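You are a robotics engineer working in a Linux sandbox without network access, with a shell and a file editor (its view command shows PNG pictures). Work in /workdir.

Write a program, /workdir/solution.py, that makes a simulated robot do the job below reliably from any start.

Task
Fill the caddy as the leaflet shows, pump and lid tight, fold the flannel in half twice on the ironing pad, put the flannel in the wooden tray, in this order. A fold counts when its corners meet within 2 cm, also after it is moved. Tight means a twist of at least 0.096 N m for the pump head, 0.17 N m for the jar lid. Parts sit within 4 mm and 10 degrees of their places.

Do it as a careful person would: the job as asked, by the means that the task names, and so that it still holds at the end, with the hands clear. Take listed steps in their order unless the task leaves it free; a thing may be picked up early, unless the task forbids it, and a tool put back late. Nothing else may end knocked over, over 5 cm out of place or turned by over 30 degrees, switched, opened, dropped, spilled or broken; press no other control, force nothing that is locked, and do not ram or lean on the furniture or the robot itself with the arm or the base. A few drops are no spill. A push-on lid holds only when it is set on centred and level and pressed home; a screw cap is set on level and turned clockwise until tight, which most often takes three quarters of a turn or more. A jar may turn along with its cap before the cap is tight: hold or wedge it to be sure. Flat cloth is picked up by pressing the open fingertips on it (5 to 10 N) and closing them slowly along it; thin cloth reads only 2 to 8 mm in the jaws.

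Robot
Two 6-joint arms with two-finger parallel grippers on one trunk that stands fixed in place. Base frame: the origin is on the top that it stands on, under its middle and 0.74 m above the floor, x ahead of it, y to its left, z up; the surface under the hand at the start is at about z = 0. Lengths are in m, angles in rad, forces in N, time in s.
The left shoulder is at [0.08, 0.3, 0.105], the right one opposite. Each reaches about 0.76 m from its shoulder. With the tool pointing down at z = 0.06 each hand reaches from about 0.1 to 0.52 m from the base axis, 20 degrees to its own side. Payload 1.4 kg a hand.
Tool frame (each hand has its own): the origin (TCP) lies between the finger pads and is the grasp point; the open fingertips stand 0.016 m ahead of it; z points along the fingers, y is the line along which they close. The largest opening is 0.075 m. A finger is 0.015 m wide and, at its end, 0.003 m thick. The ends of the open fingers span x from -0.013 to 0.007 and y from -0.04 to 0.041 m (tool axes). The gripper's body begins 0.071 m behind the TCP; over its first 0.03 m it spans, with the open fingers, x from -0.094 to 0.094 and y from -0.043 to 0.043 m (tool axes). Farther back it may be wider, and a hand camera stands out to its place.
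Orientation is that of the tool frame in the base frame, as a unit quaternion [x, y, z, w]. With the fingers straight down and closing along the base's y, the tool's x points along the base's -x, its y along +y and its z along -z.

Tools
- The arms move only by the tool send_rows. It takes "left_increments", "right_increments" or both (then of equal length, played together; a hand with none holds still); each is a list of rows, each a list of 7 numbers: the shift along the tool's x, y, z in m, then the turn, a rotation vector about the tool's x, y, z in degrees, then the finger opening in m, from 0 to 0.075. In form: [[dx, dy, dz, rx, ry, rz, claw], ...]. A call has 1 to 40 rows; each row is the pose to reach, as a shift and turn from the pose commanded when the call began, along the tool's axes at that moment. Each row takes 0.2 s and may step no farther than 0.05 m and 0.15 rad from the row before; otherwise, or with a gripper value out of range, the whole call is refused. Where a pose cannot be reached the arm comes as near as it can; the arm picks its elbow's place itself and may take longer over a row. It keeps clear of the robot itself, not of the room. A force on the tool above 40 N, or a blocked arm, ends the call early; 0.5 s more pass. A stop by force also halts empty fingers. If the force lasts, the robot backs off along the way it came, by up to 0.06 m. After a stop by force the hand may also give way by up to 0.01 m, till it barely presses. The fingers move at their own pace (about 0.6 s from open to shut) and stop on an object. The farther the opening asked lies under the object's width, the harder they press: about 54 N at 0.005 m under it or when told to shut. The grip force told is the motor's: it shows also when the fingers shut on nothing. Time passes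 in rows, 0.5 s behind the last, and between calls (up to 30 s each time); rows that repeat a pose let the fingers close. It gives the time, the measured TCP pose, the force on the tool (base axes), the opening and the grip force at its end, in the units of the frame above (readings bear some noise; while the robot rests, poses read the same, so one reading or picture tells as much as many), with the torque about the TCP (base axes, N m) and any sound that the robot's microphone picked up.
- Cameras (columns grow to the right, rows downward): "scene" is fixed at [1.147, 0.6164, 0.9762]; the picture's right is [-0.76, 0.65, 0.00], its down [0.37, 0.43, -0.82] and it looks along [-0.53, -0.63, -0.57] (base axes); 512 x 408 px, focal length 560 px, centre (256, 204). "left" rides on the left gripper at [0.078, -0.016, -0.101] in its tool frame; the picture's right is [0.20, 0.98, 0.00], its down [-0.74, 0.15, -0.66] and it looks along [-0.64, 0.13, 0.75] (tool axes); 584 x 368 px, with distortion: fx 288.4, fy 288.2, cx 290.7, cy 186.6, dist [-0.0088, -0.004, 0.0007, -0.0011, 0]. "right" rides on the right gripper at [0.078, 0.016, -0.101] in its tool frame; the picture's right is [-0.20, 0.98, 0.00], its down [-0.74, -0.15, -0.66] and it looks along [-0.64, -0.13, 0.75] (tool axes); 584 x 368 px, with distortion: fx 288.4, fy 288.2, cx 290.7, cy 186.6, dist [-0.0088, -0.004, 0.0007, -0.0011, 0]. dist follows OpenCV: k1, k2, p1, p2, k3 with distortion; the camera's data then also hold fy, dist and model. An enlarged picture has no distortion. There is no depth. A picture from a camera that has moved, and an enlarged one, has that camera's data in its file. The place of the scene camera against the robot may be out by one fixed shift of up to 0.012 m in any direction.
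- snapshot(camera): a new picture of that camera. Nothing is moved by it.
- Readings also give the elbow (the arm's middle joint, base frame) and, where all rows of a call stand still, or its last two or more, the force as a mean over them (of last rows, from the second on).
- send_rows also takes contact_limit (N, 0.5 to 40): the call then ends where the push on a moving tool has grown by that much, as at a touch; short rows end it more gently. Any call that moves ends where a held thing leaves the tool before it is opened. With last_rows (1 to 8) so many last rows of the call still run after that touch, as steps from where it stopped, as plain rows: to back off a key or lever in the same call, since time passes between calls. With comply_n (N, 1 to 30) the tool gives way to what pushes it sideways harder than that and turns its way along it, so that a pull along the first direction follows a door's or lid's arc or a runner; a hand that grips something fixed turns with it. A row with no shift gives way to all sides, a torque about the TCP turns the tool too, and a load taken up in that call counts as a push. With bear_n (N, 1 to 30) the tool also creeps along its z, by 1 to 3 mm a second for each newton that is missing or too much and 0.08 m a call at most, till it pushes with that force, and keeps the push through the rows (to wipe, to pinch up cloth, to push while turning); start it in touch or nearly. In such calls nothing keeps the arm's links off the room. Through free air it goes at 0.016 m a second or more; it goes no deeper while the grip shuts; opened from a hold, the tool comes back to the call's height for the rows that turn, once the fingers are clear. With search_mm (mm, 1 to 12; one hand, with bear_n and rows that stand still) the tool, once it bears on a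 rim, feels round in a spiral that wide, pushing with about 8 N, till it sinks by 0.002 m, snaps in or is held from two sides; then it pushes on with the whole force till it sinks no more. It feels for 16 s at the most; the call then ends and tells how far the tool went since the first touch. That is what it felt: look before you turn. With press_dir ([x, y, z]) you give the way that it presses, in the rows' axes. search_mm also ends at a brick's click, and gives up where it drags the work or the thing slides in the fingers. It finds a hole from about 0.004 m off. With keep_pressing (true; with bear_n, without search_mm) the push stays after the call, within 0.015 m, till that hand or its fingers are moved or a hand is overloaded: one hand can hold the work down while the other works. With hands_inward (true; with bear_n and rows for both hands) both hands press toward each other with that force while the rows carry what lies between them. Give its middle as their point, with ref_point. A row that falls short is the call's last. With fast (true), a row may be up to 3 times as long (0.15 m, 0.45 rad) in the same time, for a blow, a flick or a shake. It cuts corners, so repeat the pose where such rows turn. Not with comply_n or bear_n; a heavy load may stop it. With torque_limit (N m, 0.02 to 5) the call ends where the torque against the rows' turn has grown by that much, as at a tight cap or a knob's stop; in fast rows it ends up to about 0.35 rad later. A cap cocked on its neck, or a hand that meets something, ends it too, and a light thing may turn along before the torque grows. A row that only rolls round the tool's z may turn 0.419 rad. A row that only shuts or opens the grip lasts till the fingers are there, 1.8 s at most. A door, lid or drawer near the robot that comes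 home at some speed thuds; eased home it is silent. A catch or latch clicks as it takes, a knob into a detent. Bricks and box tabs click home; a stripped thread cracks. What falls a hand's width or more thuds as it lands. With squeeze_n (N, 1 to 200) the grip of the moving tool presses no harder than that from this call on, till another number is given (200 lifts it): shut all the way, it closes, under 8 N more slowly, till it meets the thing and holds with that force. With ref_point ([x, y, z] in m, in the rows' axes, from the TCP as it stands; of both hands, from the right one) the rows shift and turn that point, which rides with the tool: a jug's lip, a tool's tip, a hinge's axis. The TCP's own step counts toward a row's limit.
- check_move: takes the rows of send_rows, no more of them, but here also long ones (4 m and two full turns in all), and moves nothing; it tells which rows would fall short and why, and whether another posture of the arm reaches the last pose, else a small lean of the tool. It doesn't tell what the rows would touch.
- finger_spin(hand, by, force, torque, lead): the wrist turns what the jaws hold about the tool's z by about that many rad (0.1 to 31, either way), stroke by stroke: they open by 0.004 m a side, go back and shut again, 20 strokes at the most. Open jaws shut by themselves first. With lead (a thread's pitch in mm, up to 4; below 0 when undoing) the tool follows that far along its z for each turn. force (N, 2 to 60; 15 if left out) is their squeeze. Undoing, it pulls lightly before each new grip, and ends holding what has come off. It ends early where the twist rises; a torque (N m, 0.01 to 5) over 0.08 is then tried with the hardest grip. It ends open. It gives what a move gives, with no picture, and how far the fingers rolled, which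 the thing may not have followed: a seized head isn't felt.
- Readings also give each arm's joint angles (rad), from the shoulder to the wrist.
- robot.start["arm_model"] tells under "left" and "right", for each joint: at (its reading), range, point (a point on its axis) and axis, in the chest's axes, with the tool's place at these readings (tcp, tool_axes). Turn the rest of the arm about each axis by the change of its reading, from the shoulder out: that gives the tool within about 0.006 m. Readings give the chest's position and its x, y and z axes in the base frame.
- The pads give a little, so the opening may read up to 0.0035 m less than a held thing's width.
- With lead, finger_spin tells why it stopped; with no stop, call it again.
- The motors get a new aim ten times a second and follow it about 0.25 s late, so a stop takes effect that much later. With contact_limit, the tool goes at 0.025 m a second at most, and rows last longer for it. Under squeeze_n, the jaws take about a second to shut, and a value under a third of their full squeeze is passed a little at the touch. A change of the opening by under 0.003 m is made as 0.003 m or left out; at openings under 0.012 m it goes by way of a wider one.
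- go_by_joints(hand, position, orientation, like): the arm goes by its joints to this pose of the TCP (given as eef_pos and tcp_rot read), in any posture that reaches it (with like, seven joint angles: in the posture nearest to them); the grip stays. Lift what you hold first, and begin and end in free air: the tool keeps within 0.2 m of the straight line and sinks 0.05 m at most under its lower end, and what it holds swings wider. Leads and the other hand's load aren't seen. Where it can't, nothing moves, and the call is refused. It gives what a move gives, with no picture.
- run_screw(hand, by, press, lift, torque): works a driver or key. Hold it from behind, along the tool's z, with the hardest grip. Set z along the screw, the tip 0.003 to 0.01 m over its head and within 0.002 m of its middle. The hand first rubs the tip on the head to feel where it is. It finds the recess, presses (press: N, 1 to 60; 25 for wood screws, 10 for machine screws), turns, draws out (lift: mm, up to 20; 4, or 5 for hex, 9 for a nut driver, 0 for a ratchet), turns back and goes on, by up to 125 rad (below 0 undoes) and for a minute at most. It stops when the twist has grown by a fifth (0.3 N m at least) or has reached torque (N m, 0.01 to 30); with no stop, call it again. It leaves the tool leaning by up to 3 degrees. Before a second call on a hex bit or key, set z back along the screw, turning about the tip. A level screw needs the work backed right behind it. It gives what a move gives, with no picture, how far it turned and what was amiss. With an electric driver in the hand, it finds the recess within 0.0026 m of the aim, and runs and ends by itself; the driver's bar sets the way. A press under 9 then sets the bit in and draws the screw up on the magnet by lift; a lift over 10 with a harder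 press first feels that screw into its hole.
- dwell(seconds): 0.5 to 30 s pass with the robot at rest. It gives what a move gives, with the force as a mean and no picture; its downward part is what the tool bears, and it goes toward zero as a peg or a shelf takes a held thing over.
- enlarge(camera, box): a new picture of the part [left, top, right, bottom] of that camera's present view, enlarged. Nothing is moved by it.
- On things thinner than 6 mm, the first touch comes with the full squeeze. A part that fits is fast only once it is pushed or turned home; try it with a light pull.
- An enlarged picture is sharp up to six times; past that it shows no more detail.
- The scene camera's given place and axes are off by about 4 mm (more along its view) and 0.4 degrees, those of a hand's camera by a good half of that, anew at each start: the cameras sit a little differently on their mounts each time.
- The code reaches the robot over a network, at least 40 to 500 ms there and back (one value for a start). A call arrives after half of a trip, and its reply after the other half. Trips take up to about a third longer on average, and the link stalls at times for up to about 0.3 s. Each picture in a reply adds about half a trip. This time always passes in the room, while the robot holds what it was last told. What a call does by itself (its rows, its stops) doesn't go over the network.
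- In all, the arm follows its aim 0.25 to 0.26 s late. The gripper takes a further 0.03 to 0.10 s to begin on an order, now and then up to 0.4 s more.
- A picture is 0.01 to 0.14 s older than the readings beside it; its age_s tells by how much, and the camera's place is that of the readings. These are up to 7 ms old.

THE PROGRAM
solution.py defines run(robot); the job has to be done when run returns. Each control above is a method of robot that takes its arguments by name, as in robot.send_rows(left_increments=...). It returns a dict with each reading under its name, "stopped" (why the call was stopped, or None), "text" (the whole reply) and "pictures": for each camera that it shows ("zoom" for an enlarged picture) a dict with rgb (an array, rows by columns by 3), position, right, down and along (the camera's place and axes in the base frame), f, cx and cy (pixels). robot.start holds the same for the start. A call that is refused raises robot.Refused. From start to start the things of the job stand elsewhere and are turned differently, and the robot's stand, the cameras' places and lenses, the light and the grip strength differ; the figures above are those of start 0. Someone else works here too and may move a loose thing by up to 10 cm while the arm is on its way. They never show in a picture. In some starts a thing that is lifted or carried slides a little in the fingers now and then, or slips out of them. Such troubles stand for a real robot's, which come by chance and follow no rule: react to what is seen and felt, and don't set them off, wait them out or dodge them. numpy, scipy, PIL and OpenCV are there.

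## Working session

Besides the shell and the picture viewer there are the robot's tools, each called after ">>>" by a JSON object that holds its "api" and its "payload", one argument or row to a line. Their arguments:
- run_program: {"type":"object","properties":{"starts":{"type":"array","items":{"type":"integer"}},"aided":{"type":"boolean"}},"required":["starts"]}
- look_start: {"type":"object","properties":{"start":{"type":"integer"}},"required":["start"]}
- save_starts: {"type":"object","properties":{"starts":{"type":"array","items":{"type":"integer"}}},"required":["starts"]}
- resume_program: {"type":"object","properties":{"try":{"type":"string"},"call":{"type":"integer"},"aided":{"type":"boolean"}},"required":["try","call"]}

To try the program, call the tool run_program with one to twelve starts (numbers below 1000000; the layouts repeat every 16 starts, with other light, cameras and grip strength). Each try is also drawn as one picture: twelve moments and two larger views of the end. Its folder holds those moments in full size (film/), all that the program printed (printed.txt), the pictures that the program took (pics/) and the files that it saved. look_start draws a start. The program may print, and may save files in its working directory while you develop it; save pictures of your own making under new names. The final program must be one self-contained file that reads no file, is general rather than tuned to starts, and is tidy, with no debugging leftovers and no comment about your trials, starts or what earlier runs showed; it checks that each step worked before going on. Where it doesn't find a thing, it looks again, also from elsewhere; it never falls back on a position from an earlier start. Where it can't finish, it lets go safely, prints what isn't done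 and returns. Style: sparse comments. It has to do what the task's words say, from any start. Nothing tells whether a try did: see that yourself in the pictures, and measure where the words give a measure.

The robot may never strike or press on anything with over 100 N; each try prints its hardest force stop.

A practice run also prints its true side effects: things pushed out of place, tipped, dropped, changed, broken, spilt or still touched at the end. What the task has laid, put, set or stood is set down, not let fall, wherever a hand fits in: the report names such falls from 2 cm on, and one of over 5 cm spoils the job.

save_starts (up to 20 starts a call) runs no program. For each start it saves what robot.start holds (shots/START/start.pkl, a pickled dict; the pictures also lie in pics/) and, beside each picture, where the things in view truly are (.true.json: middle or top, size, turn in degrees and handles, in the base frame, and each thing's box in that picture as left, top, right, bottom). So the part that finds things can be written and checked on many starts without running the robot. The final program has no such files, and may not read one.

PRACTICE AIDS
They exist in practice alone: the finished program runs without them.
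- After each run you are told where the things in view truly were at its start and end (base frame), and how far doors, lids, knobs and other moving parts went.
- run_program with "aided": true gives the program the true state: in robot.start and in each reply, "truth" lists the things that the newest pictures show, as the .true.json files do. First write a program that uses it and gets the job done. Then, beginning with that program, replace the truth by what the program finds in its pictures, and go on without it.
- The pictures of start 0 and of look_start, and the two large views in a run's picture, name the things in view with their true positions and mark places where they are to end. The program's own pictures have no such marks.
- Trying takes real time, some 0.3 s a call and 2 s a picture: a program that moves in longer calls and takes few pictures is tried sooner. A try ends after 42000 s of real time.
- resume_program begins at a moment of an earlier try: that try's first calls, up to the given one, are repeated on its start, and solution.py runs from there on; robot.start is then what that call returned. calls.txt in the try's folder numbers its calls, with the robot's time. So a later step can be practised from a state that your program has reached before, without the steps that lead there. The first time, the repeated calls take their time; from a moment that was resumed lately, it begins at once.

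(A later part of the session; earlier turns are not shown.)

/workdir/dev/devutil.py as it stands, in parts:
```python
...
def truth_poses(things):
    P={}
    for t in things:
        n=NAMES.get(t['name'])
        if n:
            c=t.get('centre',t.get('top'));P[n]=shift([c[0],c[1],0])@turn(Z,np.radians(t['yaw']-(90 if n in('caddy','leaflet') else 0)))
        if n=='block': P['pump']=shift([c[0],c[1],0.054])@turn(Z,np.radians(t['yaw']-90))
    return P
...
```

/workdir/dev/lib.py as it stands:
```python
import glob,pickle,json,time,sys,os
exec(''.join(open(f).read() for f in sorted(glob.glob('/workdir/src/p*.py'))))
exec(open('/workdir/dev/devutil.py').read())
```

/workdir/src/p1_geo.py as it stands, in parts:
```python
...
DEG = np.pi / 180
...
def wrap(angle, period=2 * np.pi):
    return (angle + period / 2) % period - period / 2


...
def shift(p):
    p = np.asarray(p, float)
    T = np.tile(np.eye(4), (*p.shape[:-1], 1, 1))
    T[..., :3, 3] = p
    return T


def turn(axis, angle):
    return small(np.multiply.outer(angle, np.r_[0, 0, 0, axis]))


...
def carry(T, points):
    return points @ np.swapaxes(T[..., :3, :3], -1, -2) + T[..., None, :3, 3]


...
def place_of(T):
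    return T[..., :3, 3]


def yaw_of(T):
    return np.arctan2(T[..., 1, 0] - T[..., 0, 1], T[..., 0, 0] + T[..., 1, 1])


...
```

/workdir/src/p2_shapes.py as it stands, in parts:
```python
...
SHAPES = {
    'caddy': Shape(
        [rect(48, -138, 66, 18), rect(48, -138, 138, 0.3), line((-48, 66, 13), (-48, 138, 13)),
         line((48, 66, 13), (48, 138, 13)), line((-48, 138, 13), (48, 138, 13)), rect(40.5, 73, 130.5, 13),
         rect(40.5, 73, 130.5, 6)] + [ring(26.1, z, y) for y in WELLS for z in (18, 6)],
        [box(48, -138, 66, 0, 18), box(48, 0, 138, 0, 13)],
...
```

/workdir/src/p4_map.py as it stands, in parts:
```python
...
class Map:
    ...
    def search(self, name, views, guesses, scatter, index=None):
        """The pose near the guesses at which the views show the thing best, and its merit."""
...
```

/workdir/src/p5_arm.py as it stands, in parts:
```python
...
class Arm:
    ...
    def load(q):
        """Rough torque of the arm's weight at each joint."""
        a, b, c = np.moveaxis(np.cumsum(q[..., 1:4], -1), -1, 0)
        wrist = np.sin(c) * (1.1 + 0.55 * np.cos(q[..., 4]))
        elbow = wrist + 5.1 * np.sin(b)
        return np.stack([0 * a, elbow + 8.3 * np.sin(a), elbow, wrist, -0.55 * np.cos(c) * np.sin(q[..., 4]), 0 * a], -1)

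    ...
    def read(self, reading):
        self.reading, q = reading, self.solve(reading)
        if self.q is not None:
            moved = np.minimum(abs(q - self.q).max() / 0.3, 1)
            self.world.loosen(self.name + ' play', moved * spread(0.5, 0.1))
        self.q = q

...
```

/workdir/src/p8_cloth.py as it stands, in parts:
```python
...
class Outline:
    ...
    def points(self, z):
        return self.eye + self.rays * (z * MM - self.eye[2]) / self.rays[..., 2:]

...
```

```bash
cd /workdir; grep -n "'pad'" -A3 src/p2_shapes.py; grep -n "^FINGER" -A4 src/p2_shapes.py; grep -n "def aimed" -A5 src/p1_geo.py; grep -n "def hand_pieces" -A16 src/p2_shapes.py; cat dev/sim.py | head -70; cat > /tmp/g.py <<'E'
exec(open('/workdir/dev/lib.py').read())
for s in range(16):
    f=glob.glob('/workdir/shots/%d/**/*scene*.true.json'%s,recursive=True)
    if not f: continue
    T=json.load(open(f[0]));T=T['things'] if isinstance(T,dict) and 'things' in T else T
    P=truth_poses(T);pad,tray=P['pad'],P['tray']
    pad=shift(place_of(pad))@turn(Z,wrap(yaw_of(pad),np.pi/2))
    H=np.abs(SHAPES['pad'].points[:,:2]).max()
    out=[]
    for uu in (-0.09,-0.06,-0.03,0.0):
        pts=carry(inv(tray)@pad,np.array([[uu,H+d/1000,0.015] for d in range(150)]))
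        ins=np.abs(pts[:,:2]).max(1)<0.1073
        out.append(ins.argmax() if ins.any() else 999)
    print(s,place_of(pad).round(3),round(yaw_of(pad)/DEG),round(wrap(yaw_of(tray),np.pi/2)/DEG),H,out)
E
python /tmp/g.py
```

```text
199:    'pad': Shape(
200-        [square(164, 0, 10), square(164.5, 6, 10), square(163.3, 20, 10)],
201-        [box(164.4, -164.4, 164.4, 0, 6), box(163.3, -163.3, 163.3, 0, 20), box(160, -160, 160, 0, 22)], [],
202-        (211, 201, 185), square(154, 22, 0), 90, 0.8),
213:FINGER_EDGES = Shape([line((4.4, 0.3, 16.2), (5.15, 2.7, 16), step=0.6),
214-                      line((5.15, 2.7, 16), (5.35, 7.5, -11.5)), line((5.35, 7.5, -11.5), (5.5, 23.6, -50.2)),
215-                      line((-6.2, 0.1, 15.2), (-24.75, 0.45, -5.5)), line((-24.75, 0.45, -5.5), (-50, 2.4, -33.3))])
216:FINGER = [
217-    [(5, 0, 16), (5, 3, 16), (-7, 0, 16), (-7, 3, 16), (6, 0, -11), (6, 7.5, -11), (-30, 0, -11), (-30, 7, -11)],
218-    [(6, 0, -11), (6, 7.5, -11), (-30, 0, -11), (-30, 7, -11), (6, 0, -50), (6, 24, -50), (-68, 2, -51),
219-     (-68, 22, -51)],
220-    [(x, y, z) for x, inner in ((7, 0), (-70, 2), (-94, 8)) for y in (inner, 25) for z in (-53, -80)]]
108:def aimed(yaw, pitch):
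109-    """Fingers down, then swung out by pitch toward the bearing yaw."""
110-    return turn(Z, yaw) @ turn(Y, np.pi - np.asarray(pitch))
111-
112-
113-def spread(shift_sd, turn_sd):
232:def hand_pieces(side):
233-    lens = [(x, 16 * side + y, z) for x, z in ((68, -111), (86, -92), (104, -111), (86, -131)) for y in (-15, 15)]
234-    return [PALM, lens, drum((-44, 0, -90), (-44, 0, -200), 32), drum((-20, 8 * side, -120), (80, 16 * side, -120), 13)]
235-
236-
237-# The links, each with the joint whose frame it rides on.
238-LINKS = [(0, drum((0, 0, -105), (0, 0, 40), 50)), (1, drum((0, 0, 0), (0, 0, 290), 42)),
239-         (2, drum((30, 0, -10), (-80, 0, 20), 45)), (2, drum((-58, 0, 15), (3, 0, 285), 40)),
240-         (3, drum((0, 0, 0), (-70, 0, 74), 35)), (3, drum((-100, 0, 74), (0, 0, 74), 33))]
241-
242-
243-def skin(corners, step):
244-    """Points spread over the surface of a convex piece."""
245-    corners = np.array(corners, float)
246-    points = []
247-    for face in corners[ConvexHull(corners).simplices]:
248-        n = int(np.ceil(2 * norm(face - np.roll(face, 1, 0), axis=1).max() / step))
"kinematic dry run: perfect arms, no pictures"
exec(open('/workdir/dev/t6.py').read().split("if __name__")[0])
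def why(a,tt,wd):
    g=a.clearance(tt,wd,dict(pad=1,flannel=1,tray=.004));T=tt[g.argmin()];q=a.joints(T)[0];fr=a.true_frames(q);o=[b for b in a.world.arms.values() if b is not a][0]
    parts={'hand':carry(T,a.body_skin)};parts.update({'link%d'%i:carry(fr[j],p) for i,(j,p) in enumerate(LINK_SKINS)})
    r=[(convex(pc)(P).min(),n,'piece%d'%k) for n,P in parts.items() for k,pc in enumerate(o.pieces())]+[(np.hypot(P[:,0],P[:,1]).min()-.025,n,'post') for n,P in parts.items()]
    b=min(r);return '%.0f %s %s'%(b[0]*1000,*b[1:]),(a.joints(tt)[0][a.joints(tt)[1].argmin()]/DEG).round()
class Dry:
    def __init__(s,w): s.w=w;s.n=0
    def send_rows(s,**k):
        r=dict(stopped=None,text='')
        for n,a in s.w.arms.items():
            T=a.command;wd=a.width
            if n+'_increments' in k:
                rows=np.array(k[n+'_increments'],float);json.dumps(k);P=small(rows[:,:6]*([1]*3+[DEG]*3));D=between(np.vstack([np.eye(4)[None],P[:-1]]),P)
                assert len(rows)<=40 and norm(D[:,:3],axis=1).max()<.05 and norm(D[:,3:],axis=1).max()<.15,(norm(D[:,:3],axis=1).max(),norm(D[:,3:],axis=1).max())
                Ts=a.command@P;T=Ts[-1];wd=max(rows[-1,6],.008);s.n+=len(rows)*.2+.7
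                q=a.solve(Ts);tt=a.tool(q);room=a.joints(tt)[1].min();gap=a.clearance(tt,wd,dict(pad=1,flannel=1,tray=.004)).min()
                if room<.05 or gap<.004: print('   ',n,s.where,'room %.2f gap %.0f'%(room,gap*1000),place_of(T),why(a,tt,wd))
            r.update({n+'_gripper_width':wd,n+'_tcp_rot':Rotation.from_matrix(T[:3,:3]).as_quat(),n+'_eef_pos':T[:3,3]})
        return r
class NoOutline:
    _p=Arm.pressing;Arm.pressing=lambda s,path,point,f:NoOutline._p(s,path,point,0*f)
    def corner(s,g,*a): return at_height(g,0)
for st in eval(sys.argv[1]+','):
    w,E,R,L=truemap(st);rb=Dry(w);R.robot=L.robot=rb;t0=time.time()
    f=[t for t in json.load(open(f'shots/{st}/pics/000_scene.true.json'))['things'] if t['name']=='flannel'][0];c=np.array(f['own_corners']);d=c[0]-c[3]+c[1]-c[2]
    w.set('flannel',shift(c.mean(0)*[1,1,0])@turn(Z,np.arctan2(d[1],d[0]))@shift(-CORNERS.mean(0)*MM),ON_TABLE)
    if 'tray' not in w.things: w.set('tray',shift([.3,.1,0]),ON_TABLE)
    for n,p in PARTS.items(): w.set(n,seat_of(n),ON_TABLE,p.base)
    F=Flannel(w,E,R,L);F.look=lambda a:None;F.drift=lambda *a:None;E.look=lambda *a:[];E.hand=E.around=lambda *a:0;F.outline=lambda *a:NoOutline();m=place_of(w['flannel'])
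    print(st)
    rb.where='clear';F.stand_clear();rb.where='f1';F.first_fold();rb.where='clear';F.stand_clear();u,v=F.axes;m=m+(np.clip(.225-m[0]+.138,.03,.07)-.07)*u
    rb.where='f2';F.second_fold(NoOutline(),m,np.array([.145,.29]));rb.where='clear';F.stand_clear()
    rb.where='tray';NoOutline.extent=lambda s,*a:[m+.06*v];F.to_tray(NoOutline());F.stand_clear();rb.where='sq';F.square();F.stand_clear();print('   sim %.0f s, cpu %.0f'%(rb.n,time.time()-t0),flush=True)
0 [ 0.325 -0.25   0.   ] 2 -8 0.1645 [np.int64(42), np.int64(37), np.int64(32), np.int64(26)]
1 [ 0.299 -0.301  0.   ] 5 -1 0.1645 [np.int64(67), np.int64(64), np.int64(61), np.int64(58)]
2 [ 0.321 -0.264  0.   ] 1 -11 0.1645 [np.int64(46), np.int64(39), np.int64(33), np.int64(40)]
3 [ 0.294 -0.263  0.   ] 0 -9 0.1645 [np.int64(62), np.int64(58), np.int64(53), np.int64(48)]
4 [ 0.311 -0.255  0.   ] -2 -12 0.1645 [999, np.int64(73), np.int64(68), np.int64(63)]
5 [ 0.31  -0.247  0.   ] 1 -13 0.1645 [np.int64(77), np.int64(69), np.int64(62), np.int64(54)]
6 [ 0.307 -0.261  0.   ] 0 28 0.1645 [np.int64(122), np.int64(66), np.int64(51), np.int64(67)]
7 [ 0.295 -0.262  0.   ] 1 33 0.1645 [999, 999, np.int64(109), np.int64(61)]
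8 [ 0.332 -0.26   0.   ] 0 -17 0.1645 [np.int64(78), np.int64(69), np.int64(60), np.int64(50)]
9 [ 0.313 -0.305  0.   ] 4 4 0.1645 [np.int64(80), np.int64(80), np.int64(80), np.int64(80)]
10 [ 0.323 -0.288  0.   ] 0 4 0.1645 [np.int64(138), np.int64(47), np.int64(49), np.int64(51)]
11 [ 0.332 -0.241  0.   ] -2 -11 0.1645 [np.int64(53), np.int64(48), np.int64(43), np.int64(39)]
12 [ 0.31  -0.306  0.   ] 1 29 0.1645 [np.int64(60), np.int64(76), np.int64(92), np.int64(108)]
13 [ 0.328 -0.247  0.   ] -1 -30 0.1645 [np.int64(98), np.int64(81), np.int64(65), np.int64(48)]
14 [ 0.331 -0.243  0.   ] 2 -20 0.1645 [np.int64(85), np.int64(73), np.int64(61), np.int64(49)]
15 [ 0.3   -0.312  0.   ] 2 21 0.1645 [np.int64(52), np.int64(62), np.int64(73), np.int64(83)]
```

```bash
cd /workdir; grep -h '# second_fold\|> second_fold\|> to_tray' runs/042_start{97,99,101,102,103,104,106}/log.txt | cut -c1-150; grep -h '# second_fold' runs/04[01]_*/log.txt | sed 's/.*,\([0-9]*\)\]\]/\1/' | tr '\n' ' '
```

```text
[896 1626] > second_fold [279,-288,30] [146,302]
[921 1666] # second_fold [[197,-192,39],[197,-194,32],[210,-192,25],[212,-196,54]]
[921 1666] > to_tray
[608 1272] > second_fold [293,-261,30] [148,303]
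[633 1321] # second_fold [[226,-142,41],[230,-136,40],[221,-137,25],[226,-152,48]]
[633 1321] > to_tray
[650 1356] > to_tray
[511 792] > second_fold [290,-247,30] [147,301]
[537 829] # second_fold [[212,-123,44],[219,-132,32],[214,-133,25],[229,-120,51]]
[537 829] > to_tray
[842 1630] > second_fold [290,-246,30] [150,338]
[867 1674] # second_fold [[219,-149,38],[226,-143,40],[219,-140,25],[228,-159,50]]
[867 1674] > second_fold [274,-172,30] [177,222]
[893 1717] # second_fold [[177,-52,11],[186,-40,7],[180,-93,19],[193,-55,29]]
[524 818] > second_fold [287,-267,30] [148,306]
[548 851] # second_fold [[239,-122,43],[230,-139,39],[226,-134,25],[235,-153,53]]
[548 851] > to_tray
[597 973] > second_fold [287,-269,30] [151,308]
[623 1008] # second_fold [[221,-130,39],[219,-141,33],[222,-142,25],[226,-143,44]]
[623 1008] > to_tray
[650 1094] > second_fold [294,-285,30] [146,299]
[676 1130] # second_fold [[226,-155,39],[230,-157,33],[226,-163,25],[238,-161,53]]
[676 1130] > to_tray
49 47 53 54 53 50 51 49 52 52 54 50 47 49 51 51 45 49 48 52 55 48 43 
```

View /workdir/runs/042_start102/shots.jpg

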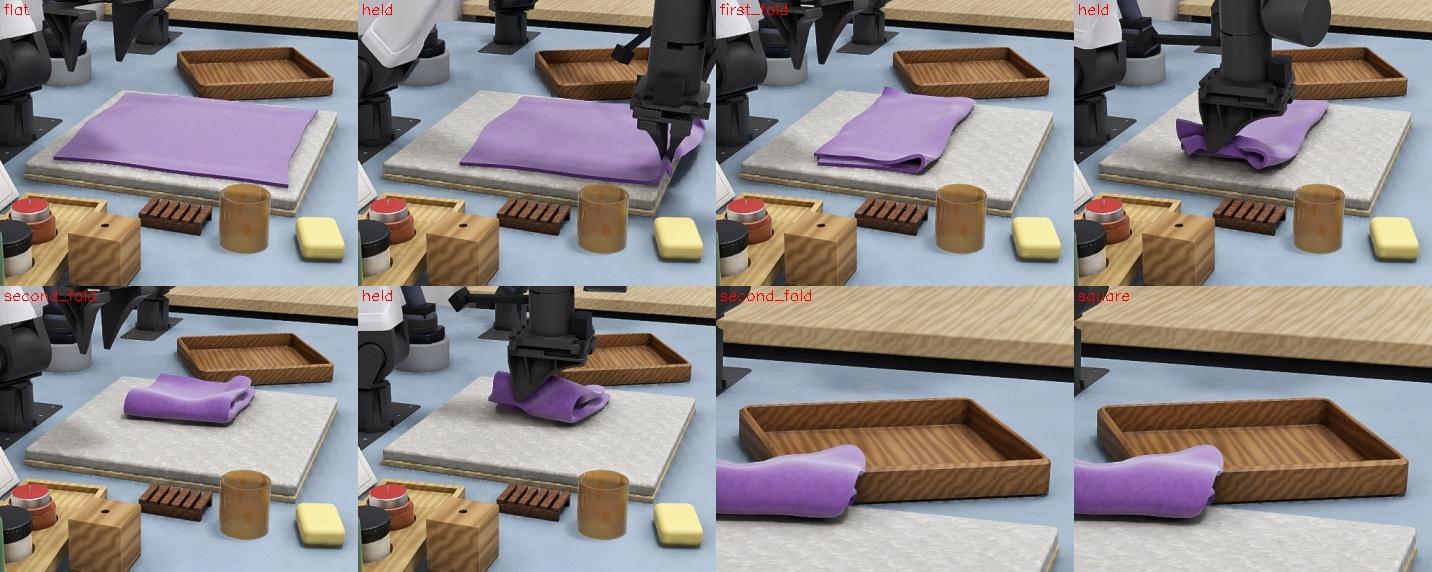

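```bash
cd /workdir; ls shots | tr '\n' ' '; python - <<'E'
import glob,json,numpy as np,re
seen={}
for f in glob.glob('/workdir/runs/*/pics/000_scene.json')+glob.glob('/workdir/shots/*/pics/000_scene.json'):
    s=int(re.search(r'(?:start|shots/)(\d+)/',f).group(1));seen[s]=json.load(open(f))
print(len(seen),list(seen.values())[0].keys())
rows=[]
for s,d in seen.items():
    p=np.array(d['position']);r=p-[0.3,-0.25,0];rows.append((round(np.degrees(np.arctan2(r[1],r[0]))),round(np.degrees(np.arctan2(r[2],np.hypot(*r[:2])))),round(np.linalg.norm(r),1),s))
print(' '.join('%d:%d/%d/%.1f'%(s,a,e,r) for a,e,r,s in sorted(rows)))
E
```

```text
0 1 10 11 12 13 14 15 2 3 4 5 6 7 8 9 93 dict_keys(['position', 'right', 'down', 'along', 'f', 'cx', 'cy', 'age_s'])
83:-81/48/1.2 102:-74/20/1.2 82:-74/39/1.2 50:-72/20/1.5 99:-72/44/2.0 26:-71/40/1.2 2:-69/37/1.5 5:-68/35/1.5 30:-68/37/2.0 33:-68/55/1.5 98:-67/48/1.6 63:-65/47/1.3 65:-65/53/1.5 47:-64/37/1.2 93:-63/28/1.5 105:-63/51/1.2 66:-62/36/1.9 73:-61/42/1.5 68:-60/20/1.1 86:-60/38/1.6 90:-60/45/1.3 97:-60/47/1.2 49:-59/39/1.2 17:-59/45/1.2 31:-59/45/1.3 106:-59/46/1.3 60:-56/39/1.6 9:-55/52/1.2 96:-55/56/1.2 1:-54/50/1.2 94:-54/53/1.3 75:-53/51/1.2 25:-53/52/1.2 48:-53/53/1.2 43:-53/57/1.2 55:-52/55/1.6 3:-51/30/1.2 12:-51/35/1.2 107:-51/50/1.2 69:-51/50/1.6 11:-51/55/1.2 100:-51/55/1.6 54:-50/43/1.6 15:-50/48/1.3 87:-48/35/1.2 41:-48/51/1.5 57:-47/36/1.2 89:-47/51/1.2 79:-47/51/1.3 39:-46/35/1.2 77:-46/35/2.0 13:-46/36/1.6 20:-46/48/1.2 91:-46/56/1.2 4:-44/21/1.5 53:-44/45/1.2 74:-44/47/1.3 88:-43/22/1.2 7:-43/46/1.2 80:-43/48/1.2 36:-43/49/1.2 64:-42/37/1.6 6:-42/45/1.3 22:-41/45/1.3 70:-40/46/1.3 101:-39/43/1.2 37:-37/42/1.2 84:-36/55/1.6 21:-35/44/1.6 52:2/70/1.2 72:9/67/1.3 40:15/70/1.3 71:17/68/1.3 14:39/25/1.6 8:44/39/1.6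 67:44/42/1.2 58:45/44/2.0 28:45/45/1.2 38:46/36/1.2 0:46/39/1.6 18:47/33/1.6 44:48/40/2.0 81:48/42/1.2 46:49/38/1.2 76:49/50/1.2 16:50/38/2.0 10:50/56/1.2 51:51/38/2.0 42:51/57/1.2 24:53/36/1.2 104:57/35/1.2 103:59/40/1.2 85:78/41/1.2
```

```bash
cd /workdir; wc -l src/*.py; ls dev; cat dev/mk.sh; nproc
```

```text
   116 src/p1_geo.py
   254 src/p2_shapes.py
   123 src/p3_view.py
   243 src/p4_map.py
   381 src/p5_arm.py
   228 src/p6_eyes.py
   434 src/p7_job.py
   359 src/p8_cloth.py
    29 src/p9_run.py
  2167 total
a.png
all_right.png
all_scene.png
b.png
base0.py
c.png
c1.py
c10.py
c11.py
c2.py
c3.py
c4.py
c5.py
c6.py
c7.py
c8.py
c9.py
cam3.npy
ck.py
d1.py
devutil.py
e1.py
e2.py
e3.py
e4.py
e5.py
ed.py
fit_0.pkl
fit_2.pkl
fit_3.pkl
fit_8.pkl
fit_9.pkl
g2.py
g3.py
g4.py
grid.py
h1.py
h10.py
h11.py
h12.py
h2.py
h3.py
h4.py
h5.py
h6.py
h7.py
h8.py
h9.py
k1.py
k2.py
k3.py
kin.py
last.sh
lib.py
m1.py
m2.py
m3.py
m4.py
m5.py
m6.py
m7.py
m8.py
meas.py
mk.sh
o1.txt
o2.txt
plot.py
r1.py
r2.py
res.sh
s.jpg
sh.py
sheet.py
shim.py
sim.py
sim2.py
sub.py
t.png
t1.py
t2.py
t3.py
t4.py
t5.py
t6.py
t7.py
t8.py
t9.py
v.png
v1.png
vis0.py
x1.py
x2.py
x3.py
x4.py
x5.py
x6.py
x7.py
x8.py
x9.py
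xa.py
xb.py
xc.py
xd.py
xe.py
xf.py
xg.py
xh.py
xi.py
xj.py
xr.py
#!/bin/bash
cd /workdir; cat src/p*.py "$@" > solution.py; python -c "import ast;ast.parse(open('solution.py').read())"
2
```

```bash
cd /workdir; cat src/p1_geo.py src/p2_shapes.py src/p3_view.py
```

```text
"""Fill the guest caddy, fold the flannel twice and lay it in the wooden tray.

Edge models of the things are fitted to the scene and hand pictures in one filter, which also
learns how far the arms' readings are off. Every move is planned against that map.
"""
from collections import namedtuple
from contextlib import suppress
from functools import cached_property

import cv2
import numpy as np
from numpy.linalg import inv, norm
from scipy.sparse.csgraph import dijkstra
from scipy.spatial import ConvexHull
from scipy.spatial.transform import Rotation

MM = 1e-3
DEG = np.pi / 180
X, Y, Z = np.eye(3)
RANDOM = np.random.default_rng(0)


class Trouble(Exception):
    """A step did not work out."""


class Slip(Trouble):
    """What the hand held has left it."""


# ---------------------------------------------------------------- poses

def unit(v):
    return v / np.maximum(norm(v, axis=-1, keepdims=True), 1e-12)


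def wrap(angle, period=2 * np.pi):
    return (angle + period / 2) % period - period / 2


def small(twist):
    """Pose from a shift and a rotation vector."""
    twist = np.asarray(twist, float)
    rows = twist.reshape(-1, 6)
    T = np.tile(np.eye(4), (len(rows), 1, 1))
    T[:, :3, :3] = Rotation.from_rotvec(rows[:, 3:]).as_matrix()
    T[:, :3, 3] = rows[:, :3]
    return T.reshape(*twist.shape[:-1], 4, 4)


def shift(p):
    p = np.asarray(p, float)
    T = np.tile(np.eye(4), (*p.shape[:-1], 1, 1))
    T[..., :3, 3] = p
    return T


def turn(axis, angle):
    return small(np.multiply.outer(angle, np.r_[0, 0, 0, axis]))


def frame(rotation, p):
    T = shift(p)
    T[:3, :3] = rotation.as_matrix()
    return T


def between(A, B):
    """The twist, in A's axes, that takes A to B."""
    D = inv(A) @ B
    turned = Rotation.from_matrix(D[..., :3, :3].reshape(-1, 3, 3)).as_rotvec()
    return np.concatenate([D[..., :3, 3], turned.reshape(*D.shape[:-2], 3)], -1)


def carry(T, points):
    return points @ np.swapaxes(T[..., :3, :3], -1, -2) + T[..., None, :3, 3]


def adjoint(T):
    R = T[:3, :3]
    return np.block([[R, np.cross(T[:3, 3], R.T).T], [np.zeros((3, 3)), R]])


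def place_of(T):
    return T[..., :3, 3]


def yaw_of(T):
    return np.arctan2(T[..., 1, 0] - T[..., 0, 1], T[..., 0, 0] + T[..., 1, 1])


def tilt_of(T):
    return np.arccos(np.clip(T[..., 2, 2], -1, 1))


def upright(T):
    return shift(place_of(T)) @ turn(Z, yaw_of(T))


def raised(T, height):
    return shift(np.multiply.outer(height, Z)) @ T


def down(amounts):
    return np.outer(amounts, -Z)


def aimed(yaw, pitch):
    """Fingers down, then swung out by pitch toward the bearing yaw."""
    return turn(Z, yaw) @ turn(Y, np.pi - np.asarray(pitch))


def spread(shift_sd, turn_sd):
    return np.diag(np.r_[np.broadcast_to(shift_sd, 3) * MM, np.broadcast_to(turn_sd, 3) * DEG] ** 2)


# ---------------------------------------------------------------- shapes (mm)
# An edge point is a place, a tangent and the radius by which the edge is rounded.

def line(a, b, radius=0, step=2.5):
    a, b = np.array(a, float), np.array(b, float)
    n = int(np.clip(norm(b - a) / step, 3, 50))
    t = (np.arange(n)[:, None] + 0.5) / n
    return np.c_[a + (b - a) * t, np.tile(unit(b - a), (n, 1)), np.full(n, radius)]


def loop(corners, radius=0):
    return np.vstack([line(corners[i - 1], corners[i], radius) for i in range(len(corners))])


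def rect(x, y0, y1, z, radius=0):
    return loop([(-x, y0, z), (x, y0, z), (x, y1, z), (-x, y1, z)], radius)


def square(half, z, cut, radius=0):
    sides = [line((half, cut - half, z), (half, half - cut, z), radius, 6)]
    for _ in range(3):
        sides.append(sides[-1][:, [1, 0, 2, 4, 3, 5, 6]] * [-1, 1, 1, -1, 1, 1, 1])
    return np.vstack(sides)


def ring(r, z, y=0, radius=0):
    a = np.linspace(0, 2 * np.pi, max(16, int(r * 2.5)), endpoint=False)
    c, s, one = np.cos(a), np.sin(a), np.ones_like(a)
    return np.c_[r * c, y + r * s, z * one, -s, c, 0 * one, radius * one]


def wall(r, z0, z1):
    return line((0, 0, z0), (0, 0, z1), r)


def posts(x, y, z0, z1, radius=0):
    return np.vstack([line((a, b, z0), (a, b, z1), radius) for a in (-x, x) for b in (-y, y)])


def cylinder(r, z0, z1, y=0, radius=0):
    def distance(P):
        a = np.hypot(P[..., 0], P[..., 1] - y) - r + radius
        b = abs(P[..., 2] - (z0 + z1) / 2) - (z1 - z0) / 2 + radius
        return np.hypot(np.maximum(a, 0), np.maximum(b, 0)) + np.minimum(np.maximum(a, b), 0) - radius
    return distance


def box(x, y0, y1, z0, z1, radius=0, ahead=0):
    middle = np.array([ahead, (y0 + y1) / 2, (z0 + z1) / 2])
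    half = np.array([x, (y1 - y0) / 2, (z1 - z0) / 2]) - radius

    def distance(P):
        q = abs(P - middle) - half
        return norm(np.maximum(q, 0), axis=-1) + np.minimum(q.max(-1), 0) - radius
    return distance


def convex(corners):
    faces = ConvexHull(corners).equations
    return lambda P: (P @ faces[:, :3].T + faces[:, 3]).max(-1)


# The flannel's corners, counter-clockwise from far right, and how far out its wavy sides lie between them.
CORNERS = np.array([(148.5, -143.5, 0), (144, 138, 0), (-140, 138.5, 0), (-135.5, -143.5, 0)])
STATIONS = np.arange(-120, 121, 30)
HEMS = 139.4 + np.array([(5.7, 0.2, -2.3, -1.5, -0.6, -1.5, -2.1, 0.3, 2.9), (-2, -2.9, -1, 2, 3.9, 3.7, 1.6, -0.9, -1.6),
                         (-0.1, -1.6, -0.2, 3.6, 6.3, 4.7, 0.7, -1.9, -3.1), (2.4, -1.1, -2.6, -1.5, 0.3, 1.2, 0.6, 0.1, 1.6)])


def selvedge(z):
    sides = [[CORNERS[k], *carry(turn(Z, k * np.pi / 2), np.c_[hem, STATIONS, 0 * hem])] for k, hem in enumerate(HEMS)]
    return loop(np.vstack(sides) + z * Z)[::2]


def flat_cloth(P):
    x, y, z = np.moveaxis(P, -1, 0)
    sides = [out - np.interp(along, STATIONS, hem) for out, along, hem in zip((x, y, -x, -y), (y, -x, -y, x), HEMS)]
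    return np.max(sides + [abs(z - 25.3) - 2], 0)


class Shape:
    """A thing's solid, its edges, its colour and the turn after which it looks the same."""

    def __init__(self, edges, solids=(), holes=(), colour=(0, 0, 0), patches=None, period=0, rough=0.2):
        self.solids, self.holes, self.period, self.rough = solids, holes, period * DEG, rough * MM
        edges = np.vstack(edges)
        edges = np.vstack([edges, edges[edges[:, 6] > 0] * [1, 1, 1, 1, 1, 1, -1]])
        self.points, self.tangents, self.radii = edges[:, :3] * MM, edges[:, 3:6], edges[:, 6] * MM
        self.middle = (self.points.min(0) + self.points.max(0)) / 2
        self.size = (norm(self.points - self.middle, axis=1) + abs(self.radii)).max() + 2 * MM
        self.colour = np.log(np.array(colour) + 40.0)
        patches = self.middle + 0.6 * (self.points - self.middle) if patches is None else patches[:, :3] * MM
        self.patches = patches[np.linspace(0, len(patches) - 1, 18).astype(int)]
        self.facings = {}

    @cached_property
    def skin(self):
        eyes = 9 * np.vstack([turn(Z, np.arange(6) * np.pi / 6)[:, 0, :3] + 0.01 * Z, Z + 0.01 * X])
        P = self.outline(eyes).reshape(-1, 3) / MM
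        P = P[np.unique(np.round(P / 4), axis=0, return_index=True)[1]]
        P = skin(P[ConvexHull(P, qhull_options='QJ').vertices], 10)
        return P[np.unique(np.round(P / (6 * MM)), axis=0, return_index=True)[1]]

    def distance(self, P, hollow=True):
        d = np.min([solid(P / MM) for solid in self.solids], 0)
        for hole in self.holes if hollow else ():
            d = np.maximum(d, -hole(P / MM))
        return d * MM

    def outline(self, eye, index=slice(None)):
        """The edge points as seen from eye: rounded edges show where the sight line grazes them."""
        P, T, r = self.points[index], self.tangents[index], self.radii[index, None]
        sight = eye[..., None, :] - P
        sight = sight - T * (sight * T).sum(-1, keepdims=True)
        k = np.minimum(abs(r) / np.maximum(norm(sight, axis=-1, keepdims=True), 1e-6), 1)
        sight = unit(sight)
        return P + r * np.sqrt(1 - k * k) * np.cross(T, sight) + abs(r) * k * sight

    def hides(self, P, eye):
        hidden = np.zeros(len(P), bool)
        if not self.solids:
            return hidden
        sight = unit(eye - P)
        along = ((self.middle - P) * sight).sum(1)
        chord = self.size ** 2 - ((self.middle - P) ** 2).sum(1) + along ** 2
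        live = np.flatnonzero((chord > 0) & (along > -self.size))
        t = np.maximum(along[live] - np.sqrt(chord[live]), 0.5 * MM)
        end = np.minimum(along[live] + np.sqrt(chord[live]), norm(eye - P[live], axis=1))
        live, t, end = live[t < end], t[t < end], end[t < end]
        while len(live):
            d = self.distance(P[live] + sight[live] * t[:, None]) + 0.3 * MM
            hidden[live[d < 0]] = True
            t = t + np.maximum(d, 0.8 * MM)
            on = (d >= 0) & (t < end)
            live, t, end = live[on], t[on], end[on]
        return hidden

    def facing(self, eyes):
        """For each eye, roughly which edge points the thing itself doesn't hide."""
        sight = unit(eyes - self.middle)
        bins = np.round(np.c_[np.arctan2(sight[:, 1], sight[:, 0]), np.arcsin(sight[:, 2])] / 0.3).astype(int)
        keys, which = np.unique(bins @ [1, 100], return_index=True, return_inverse=True)[1:]
        for a, e in bins[keys].tolist():
            if (a, e) not in self.facings:
                eye = self.middle + (turn(Z, 0.3 * a) @ turn(Y, -0.3 * e))[:3, 0]
                self.facings[a, e] = ~self.hides(self.outline(eye), eye)
        return np.array([self.facings[a, e] for a, e in bins[keys].tolist()])[which]


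WELLS = (-102, -36, 30)
SLATS = np.linspace(-34.5, 26.5, 6)
BOARD = [(94, -210, 2), (94, 210, 2), (-64, 210, 265), (-64, -210, 265)]
SHAPES = {
    'caddy': Shape(
        [rect(48, -138, 66, 18), rect(48, -138, 138, 0.3), line((-48, 66, 13), (-48, 138, 13)),
         line((48, 66, 13), (48, 138, 13)), line((-48, 138, 13), (48, 138, 13)), rect(40.5, 73, 130.5, 13),
         rect(40.5, 73, 130.5, 6)] + [ring(26.1, z, y) for y in WELLS for z in (18, 6)],
        [box(48, -138, 66, 0, 18), box(48, 0, 138, 0, 13)],
        [cylinder(26.1, 6, 30, y) for y in WELLS] + [box(40.5, 73, 130.5, 6, 30)],
        (207, 171, 106), rect(37, -130, 125, 14), 360),
    'bottle': Shape(
        [wall(25, 3, 69), ring(23, 2, radius=2), ring(9, 69, radius=16), wall(11.5, 86, 97),
         ring(11.5, 86), ring(11.5, 98), ring(8, 98)],
        [cylinder(25, 0, 50, radius=2), cylinder(25, 20, 85, radius=16), cylinder(11.5, 60, 98)],
        [cylinder(8, 10, 110)], (66, 110, 84)),
    'jar': Shape(
        [wall(25, 3, 31), ring(23, 2, radius=2), ring(25, 32), wall(23.3, 33, 41), ring(23.3, 42), ring(20.5, 42)],
        [cylinder(25, 0, 32, radius=1), cylinder(23.3, 10, 42)], [cylinder(20.5, 40, 50)], (230, 225, 210)),
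    'lid': Shape(
        [wall(26, 1, 13), ring(26, 0), ring(24.5, 12.5, radius=1.5), ring(25.2, 14)],
        [cylinder(26, 0, 14, radius=1)], [cylinder(23.6, -5, 11)], (58, 56, 55)),
    'holder': Shape(
        [wall(25, 3, 26), ring(23, 2, radius=2), ring(25, 27), ring(22.3, 33), ring(20, 33), ring(20, 26)],
        [cylinder(25, 0, 27, radius=1), cylinder(22.3, 10, 33)], [cylinder(20, 26, 50)], (178, 104, 74)),
    'tealight': Shape(
        [wall(19, 1, 15), ring(19, 0), ring(18.5, 15.2)], [cylinder(19, 0, 15.2)], [], (205, 79, 70), ring(11, 15)),
    'shade': Shape(
        [wall(25.5, 1, 54), ring(25.5, 0), ring(25.5, 55), ring(23.3, 55)],
        [cylinder(25.5, 0, 55)], [cylinder(23.3, -5, 60)], (145, 117, 78), np.vstack([ring(23, 12), ring(23, 40)])),
    'dish': Shape(
        [rect(27.5, -39.5, 39.5, 16), rect(27.5, -39.5, 39.5, 0), posts(27.5, 39.5, 1, 15),
         rect(23.5, -35.5, 35.5, 16), rect(23.5, -35.5, 35.5, 10.5)],
        [box(27.5, -39.5, 39.5, 0, 16)], [box(23.5, -35.5, 35.5, 10.5, 30)], (100, 98, 96), period=180),
    'rest': Shape(
        [rect(22.5, y, y + 8, 16) for y in SLATS] + [posts(22.5, 34.5, 1, 15)]
        + [line((x, -34.5, 0), (x, 34.5, 0)) for x in (-22.5, 22.5)],
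        [box(22.5, -34.5, 34.5, 0, 11)] + [box(22.5, y, y + 8, 5, 16) for y in SLATS], [], (105, 68, 48), period=180),
    'soap': Shape(
        [rect(15, -26.5, 26.5, 6, 6), rect(15, -26.5, 26.5, 15, 6), posts(15, 26.5, 6, 15, 6)],
        [box(21, -32.5, 32.5, 0, 21, 6)], [], (248, 235, 160), period=180),
    'block': Shape(
        [rect(26, -26, 26, 54), rect(26, -26, 26, 0), posts(26, 26, 1, 53)],
        [box(26, -26, 26, 0, 54)], [cylinder(4.5, 5, 60)], (140, 103, 61), rect(17, -17, 17, 25), 90),
    'pump': Shape(
        [wall(15.3, 1, 15), ring(15.3, 0), ring(14.6, 17), wall(3.8, 18, 30), wall(9, 30, 39), ring(9, 40),
         ring(9, 30), wall(2.5, -47, -1), line((10, 0, 35.5), (28, 0, 35.5), 3.2, 1)],
        [cylinder(15.3, 0, 17), cylinder(3.8, 0, 35), cylinder(2.5, -47, 0), cylinder(9, 30, 40),
         box(14.3, -3.2, 3.2, 32.3, 38.7, 2.9, 14.3)], [cylinder(12, -1, 12)], (115, 108, 102), wall(1, 3, 38), 360),
    'pad': Shape(
        [square(164, 0, 10), square(164.5, 6, 10), square(163.3, 20, 10)],
        [box(164.4, -164.4, 164.4, 0, 6), box(163.3, -163.3, 163.3, 0, 20), box(160, -160, 160, 0, 22)], [],
        (211, 201, 185), square(154, 22, 0), 90, 0.8),
    'flannel': Shape([selvedge(23.5), selvedge(27.3)], [flat_cloth], [], (163, 120, 178), square(125, 27, 0), 360, 0.8),
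    'tray': Shape(
        [square(106.5, 0.3, 14), square(107.3, 26, 14), square(102, 26, 14)],
        [box(107, -107, 107, 0, 26)], [box(102, -102, 102, 5, 50)], (151, 102, 58), square(80, 8, 0), 90, 0.8),
    'leaflet': Shape(
        [loop(BOARD)], [convex(BOARD + [(-96, -210, 0), (-96, 210, 0)])], [], (223, 215, 204),
        loop([(90, -202, 9), (90, 202, 9), (-60, 202, 258), (-60, -202, 258)]), 360, 3),
}

# The hand, in its tool frame; a finger is given from its inner face outward.
FINGER_EDGES = Shape([line((4.4, 0.3, 16.2), (5.15, 2.7, 16), step=0.6),
                      line((5.15, 2.7, 16), (5.35, 7.5, -11.5)), line((5.35, 7.5, -11.5), (5.5, 23.6, -50.2)),
                      line((-6.2, 0.1, 15.2), (-24.75, 0.45, -5.5)), line((-24.75, 0.45, -5.5), (-50, 2.4, -33.3))])
FINGER = [
    [(5, 0, 16), (5, 3, 16), (-7, 0, 16), (-7, 3, 16), (6, 0, -11), (6, 7.5, -11), (-30, 0, -11), (-30, 7, -11)],
    [(6, 0, -11), (6, 7.5, -11), (-30, 0, -11), (-30, 7, -11), (6, 0, -50), (6, 24, -50), (-68, 2, -51),
     (-68, 22, -51)],
    [(x, y, z) for x, inner in ((7, 0), (-70, 2), (-94, 8)) for y in (inner, 25) for z in (-53, -80)]]
PALM = [(x, y, z) for x in (7, -94) for y in (-43, 43) for z in (-70, -101)]


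def drum(a, b, r):
    a, b = np.array(a, float), np.array(b, float)
    u = unit(np.cross(b - a, X if abs(unit(b - a)[0]) < 0.9 else Y))
    angles = np.arange(8)[:, None] * np.pi / 4
    rim = 1.04 * r * (np.cos(angles) * u + np.sin(angles) * np.cross(unit(b - a), u))
    return np.vstack([a + rim, b + rim])


def hand_pieces(side):
    lens = [(x, 16 * side + y, z) for x, z in ((68, -111), (86, -92), (104, -111), (86, -131)) for y in (-15, 15)]
    return [PALM, lens, drum((-44, 0, -90), (-44, 0, -200), 32), drum((-20, 8 * side, -120), (80, 16 * side, -120), 13)]


# The links, each with the joint whose frame it rides on.
LINKS = [(0, drum((0, 0, -105), (0, 0, 40), 50)), (1, drum((0, 0, 0), (0, 0, 290), 42)),
         (2, drum((30, 0, -10), (-80, 0, 20), 45)), (2, drum((-58, 0, 15), (3, 0, 285), 40)),
         (3, drum((0, 0, 0), (-70, 0, 74), 35)), (3, drum((-100, 0, 74), (0, 0, 74), 33))]


def skin(corners, step):
    """Points spread over the surface of a convex piece."""
    corners = np.array(corners, float)
    points = []
    for face in corners[ConvexHull(corners).simplices]:
        n = int(np.ceil(2 * norm(face - np.roll(face, 1, 0), axis=1).max() / step))
        points += [np.array([i, j, n - i - j]) @ face / n for i in range(n + 1) for j in range(n + 1 - i)]
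    points = np.array(points)
    first = np.unique(np.round(points / step), axis=0, return_index=True)[1]
    return np.vstack([corners, points[first]]) * MM


# ---------------------------------------------------------------- pictures

def lens_pose(picture):
    axes = np.c_[picture['right'], picture['down'], picture['along']]
    return frame(Rotation.from_matrix(axes), picture['position'])


class View:
    """One picture; its pose T is set by the map."""

    def __init__(self, picture, camera):
        self.camera, self.rgb, self.T = camera, picture['rgb'], lens_pose(picture)
        self.f = np.array([picture['f'], picture.get('fy', picture['f'])])
        self.centre = np.array([picture['cx'], picture['cy']]) - 0.5
        self.dist = np.array(picture.get('dist', np.zeros(5)), float)
        self.image = cv2.GaussianBlur(np.log(self.rgb.astype(np.float32) + 40), (0, 0), 0.7)
        self.size = np.array(self.rgb.shape[1::-1])
        self.mask = self.covered = np.zeros(self.rgb.shape[:2], bool)
        self.ridges, self.tint = {}, np.zeros(3)

    @cached_property
    def purple(self):
        return np.minimum(self.image[..., 0], self.image[..., 2]) - self.image[..., 1]

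    @cached_property
    def cloth(self):
        """The pixels on and next to the flannel."""
        patch = cv2.morphologyEx((self.purple > 0.07).astype(np.uint8), cv2.MORPH_OPEN, np.ones((3, 3)))
        return cv2.dilate(patch, np.ones((7, 7))) > 0

    def pixels(self, P):
        """Pixels of points in the camera's own frame."""
        x = P[..., :2] / np.maximum(P[..., 2:], 1e-3)
        if self.dist.any():
            k1, k2, p1, p2 = self.dist[:4]
            u, v = x[..., :1], x[..., 1:]
            r = np.minimum(u * u + v * v, 3)
            skew = np.concatenate([2 * p1 * u * v + p2 * (r + 2 * u * u), p1 * (r + 2 * v * v) + 2 * p2 * u * v], -1)
            x = x * (1 + k1 * r + k2 * r * r) + skew * (r < 3)
        return x * self.f + self.centre

    def project(self, P):
        return self.pixels(carry(inv(self.T), P))

    def shows(self, uv):
        return ((uv > 3) & (uv < self.size - 4)).all(-1) & ~self.look_up(self.mask, uv)

    def look_up(self, layer, uv):
        u, v = np.moveaxis(np.clip(np.round(uv), 0, self.size - 1).astype(int), -1, 0)
        return layer[v, u]

    def cover(self, pieces, margin):
        """The pixels that convex pieces, grown by a margin, take up."""
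        covered = np.zeros(self.mask.shape, np.uint8)
        for corners in pieces:
            P = carry(inv(self.T), corners)
            if P[:, 2].min() > 0.02:
                hull = cv2.convexHull(np.round(self.pixels(P)).astype(np.int32))
                cv2.fillConvexPoly(covered, hull, 1)
                cv2.polylines(covered, [hull], True, 1, max(1, int(3 + 2 * margin * self.f[0] / P[:, 2].max())))
        return covered > 0

    def find_edges(self, uv, normal, span):
        """Offset along each normal to the likeliest edge within span pixels, and its strength."""
        offsets = np.arange(-2 * span - 2, 2 * span + 3) / 2
        across = uv[:, None] + normal[:, None] * offsets[:, None]
        along = normal[:, None, ::-1] * [1.2, -1.2]
        profile = sum(cv2.remap(self.image, (across + k * along).astype(np.float32), None, cv2.INTER_LINEAR,
                                borderMode=cv2.BORDER_REPLICATE) for k in (-1, 0, 1)) / 3
        slope = norm(profile[:, 2:] - profile[:, :-2], axis=-1)
        left, middle, right, offsets = slope[:, :-2], slope[:, 1:-1], slope[:, 2:], offsets[2:-2]
        merit = (middle >= left) * (middle > right) * np.sqrt(middle) * np.exp(-(offsets / span) ** 2)
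        best = np.arange(len(uv)), merit.argmax(1)
        a, b, c = left[best], middle[best], right[best]
        offset = offsets[best[1]] + np.clip(0.25 * (a - c) / np.minimum(a - 2 * b + c, -1e-6), -0.5, 0.5)
        return offset, (merit[best] > 0) * np.clip((b - 0.015) / 0.06, 0, 1)

    def ridge(self, blur):
        """Per pixel and direction: how much there is an edge near it that runs that way."""
        if blur not in self.ridges:
            gx, gy = (cv2.Sobel(self.image, -1, *order) / 8 for order in ((1, 0), (0, 1)))
            slopes = np.stack([norm(gy * np.cos(a) - gx * np.sin(a), axis=2) for a in np.arange(8) * np.pi / 8], -1)
            sharp = np.clip(slopes - np.roll(slopes, 4, -1), 0, None).astype(np.float32)
            sharp = cv2.dilate(sharp / (sharp + 0.03), np.ones((2 * blur - 1,) * 2, np.uint8))
            self.ridges[blur] = cv2.GaussianBlur(sharp, (0, 0), 0.8 * blur)
        return self.ridges[blur]

    def likeness(self, colour, uv):
        gap = self.look_up(self.image, uv) - colour - self.tint
        light = gap.mean(-1, keepdims=True)
        return np.exp(-0.5 * ((light[..., 0] / 0.35) ** 2 + (norm(gap - light, axis=-1) / 0.13) ** 2))

    def average(self, values, uv, weights):
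        shown = weights * self.shows(uv)
        return (values * shown).sum(-1) / (0.6 * shown.sum(-1) + 0.4 * weights.sum(-1) + 1e-9)

    def colour_evidence(self, shape, T):
        """Whether the shape's colour shows at each of the poses T (in the camera's frame), and not all round it."""
        uv = self.pixels(carry(T, shape.patches))
        angles = np.arange(10) * np.pi / 5
        halo = self.pixels(carry(T, shape.middle[None]) + 1.1 * shape.size * np.c_[np.cos(angles), np.sin(angles), 0 * angles])
        inside = self.average(2 * self.likeness(shape.colour, uv) - 0.6, uv, np.ones(uv.shape[:-1]))
        return inside - 0.7 * (self.shows(halo) * self.likeness(shape.colour, halo)).mean(-1)

    def edge_evidence(self, shape, T, blur, index):
        eyes = place_of(inv(T))
        P, facing = shape.outline(eyes, index), shape.facing(eyes)[:, index]
        uv = self.pixels(carry(T, P))
        run = self.pixels(carry(T, P + shape.tangents[index] * MM)) - uv
        way = np.round(np.arctan2(run[..., 1], run[..., 0]) * 8 / np.pi).astype(int) % 8
        edge = np.take_along_axis(self.look_up(self.ridge(blur), uv), way[..., None], -1)[..., 0]
        return self.average(2 * edge - 0.6, uv, facing)


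def anneal(rate, guesses, step, blurs=(4, 4, 3, 3, 2, 2, 1, 1, 1)):
    """Random search for the best guess, on ever sharper edges and in ever smaller steps."""
    for i, blur in enumerate(blurs):
        best = guesses[np.argsort(-rate(guesses, blur))[:int(8 + 90 * 0.55 ** i)]]
        guesses = np.vstack([best, step(best[np.arange(300) % len(best)], 0.7 ** i)])
    merit = rate(guesses, blurs[-1])
    return guesses[merit.argmax()], merit.max()
```

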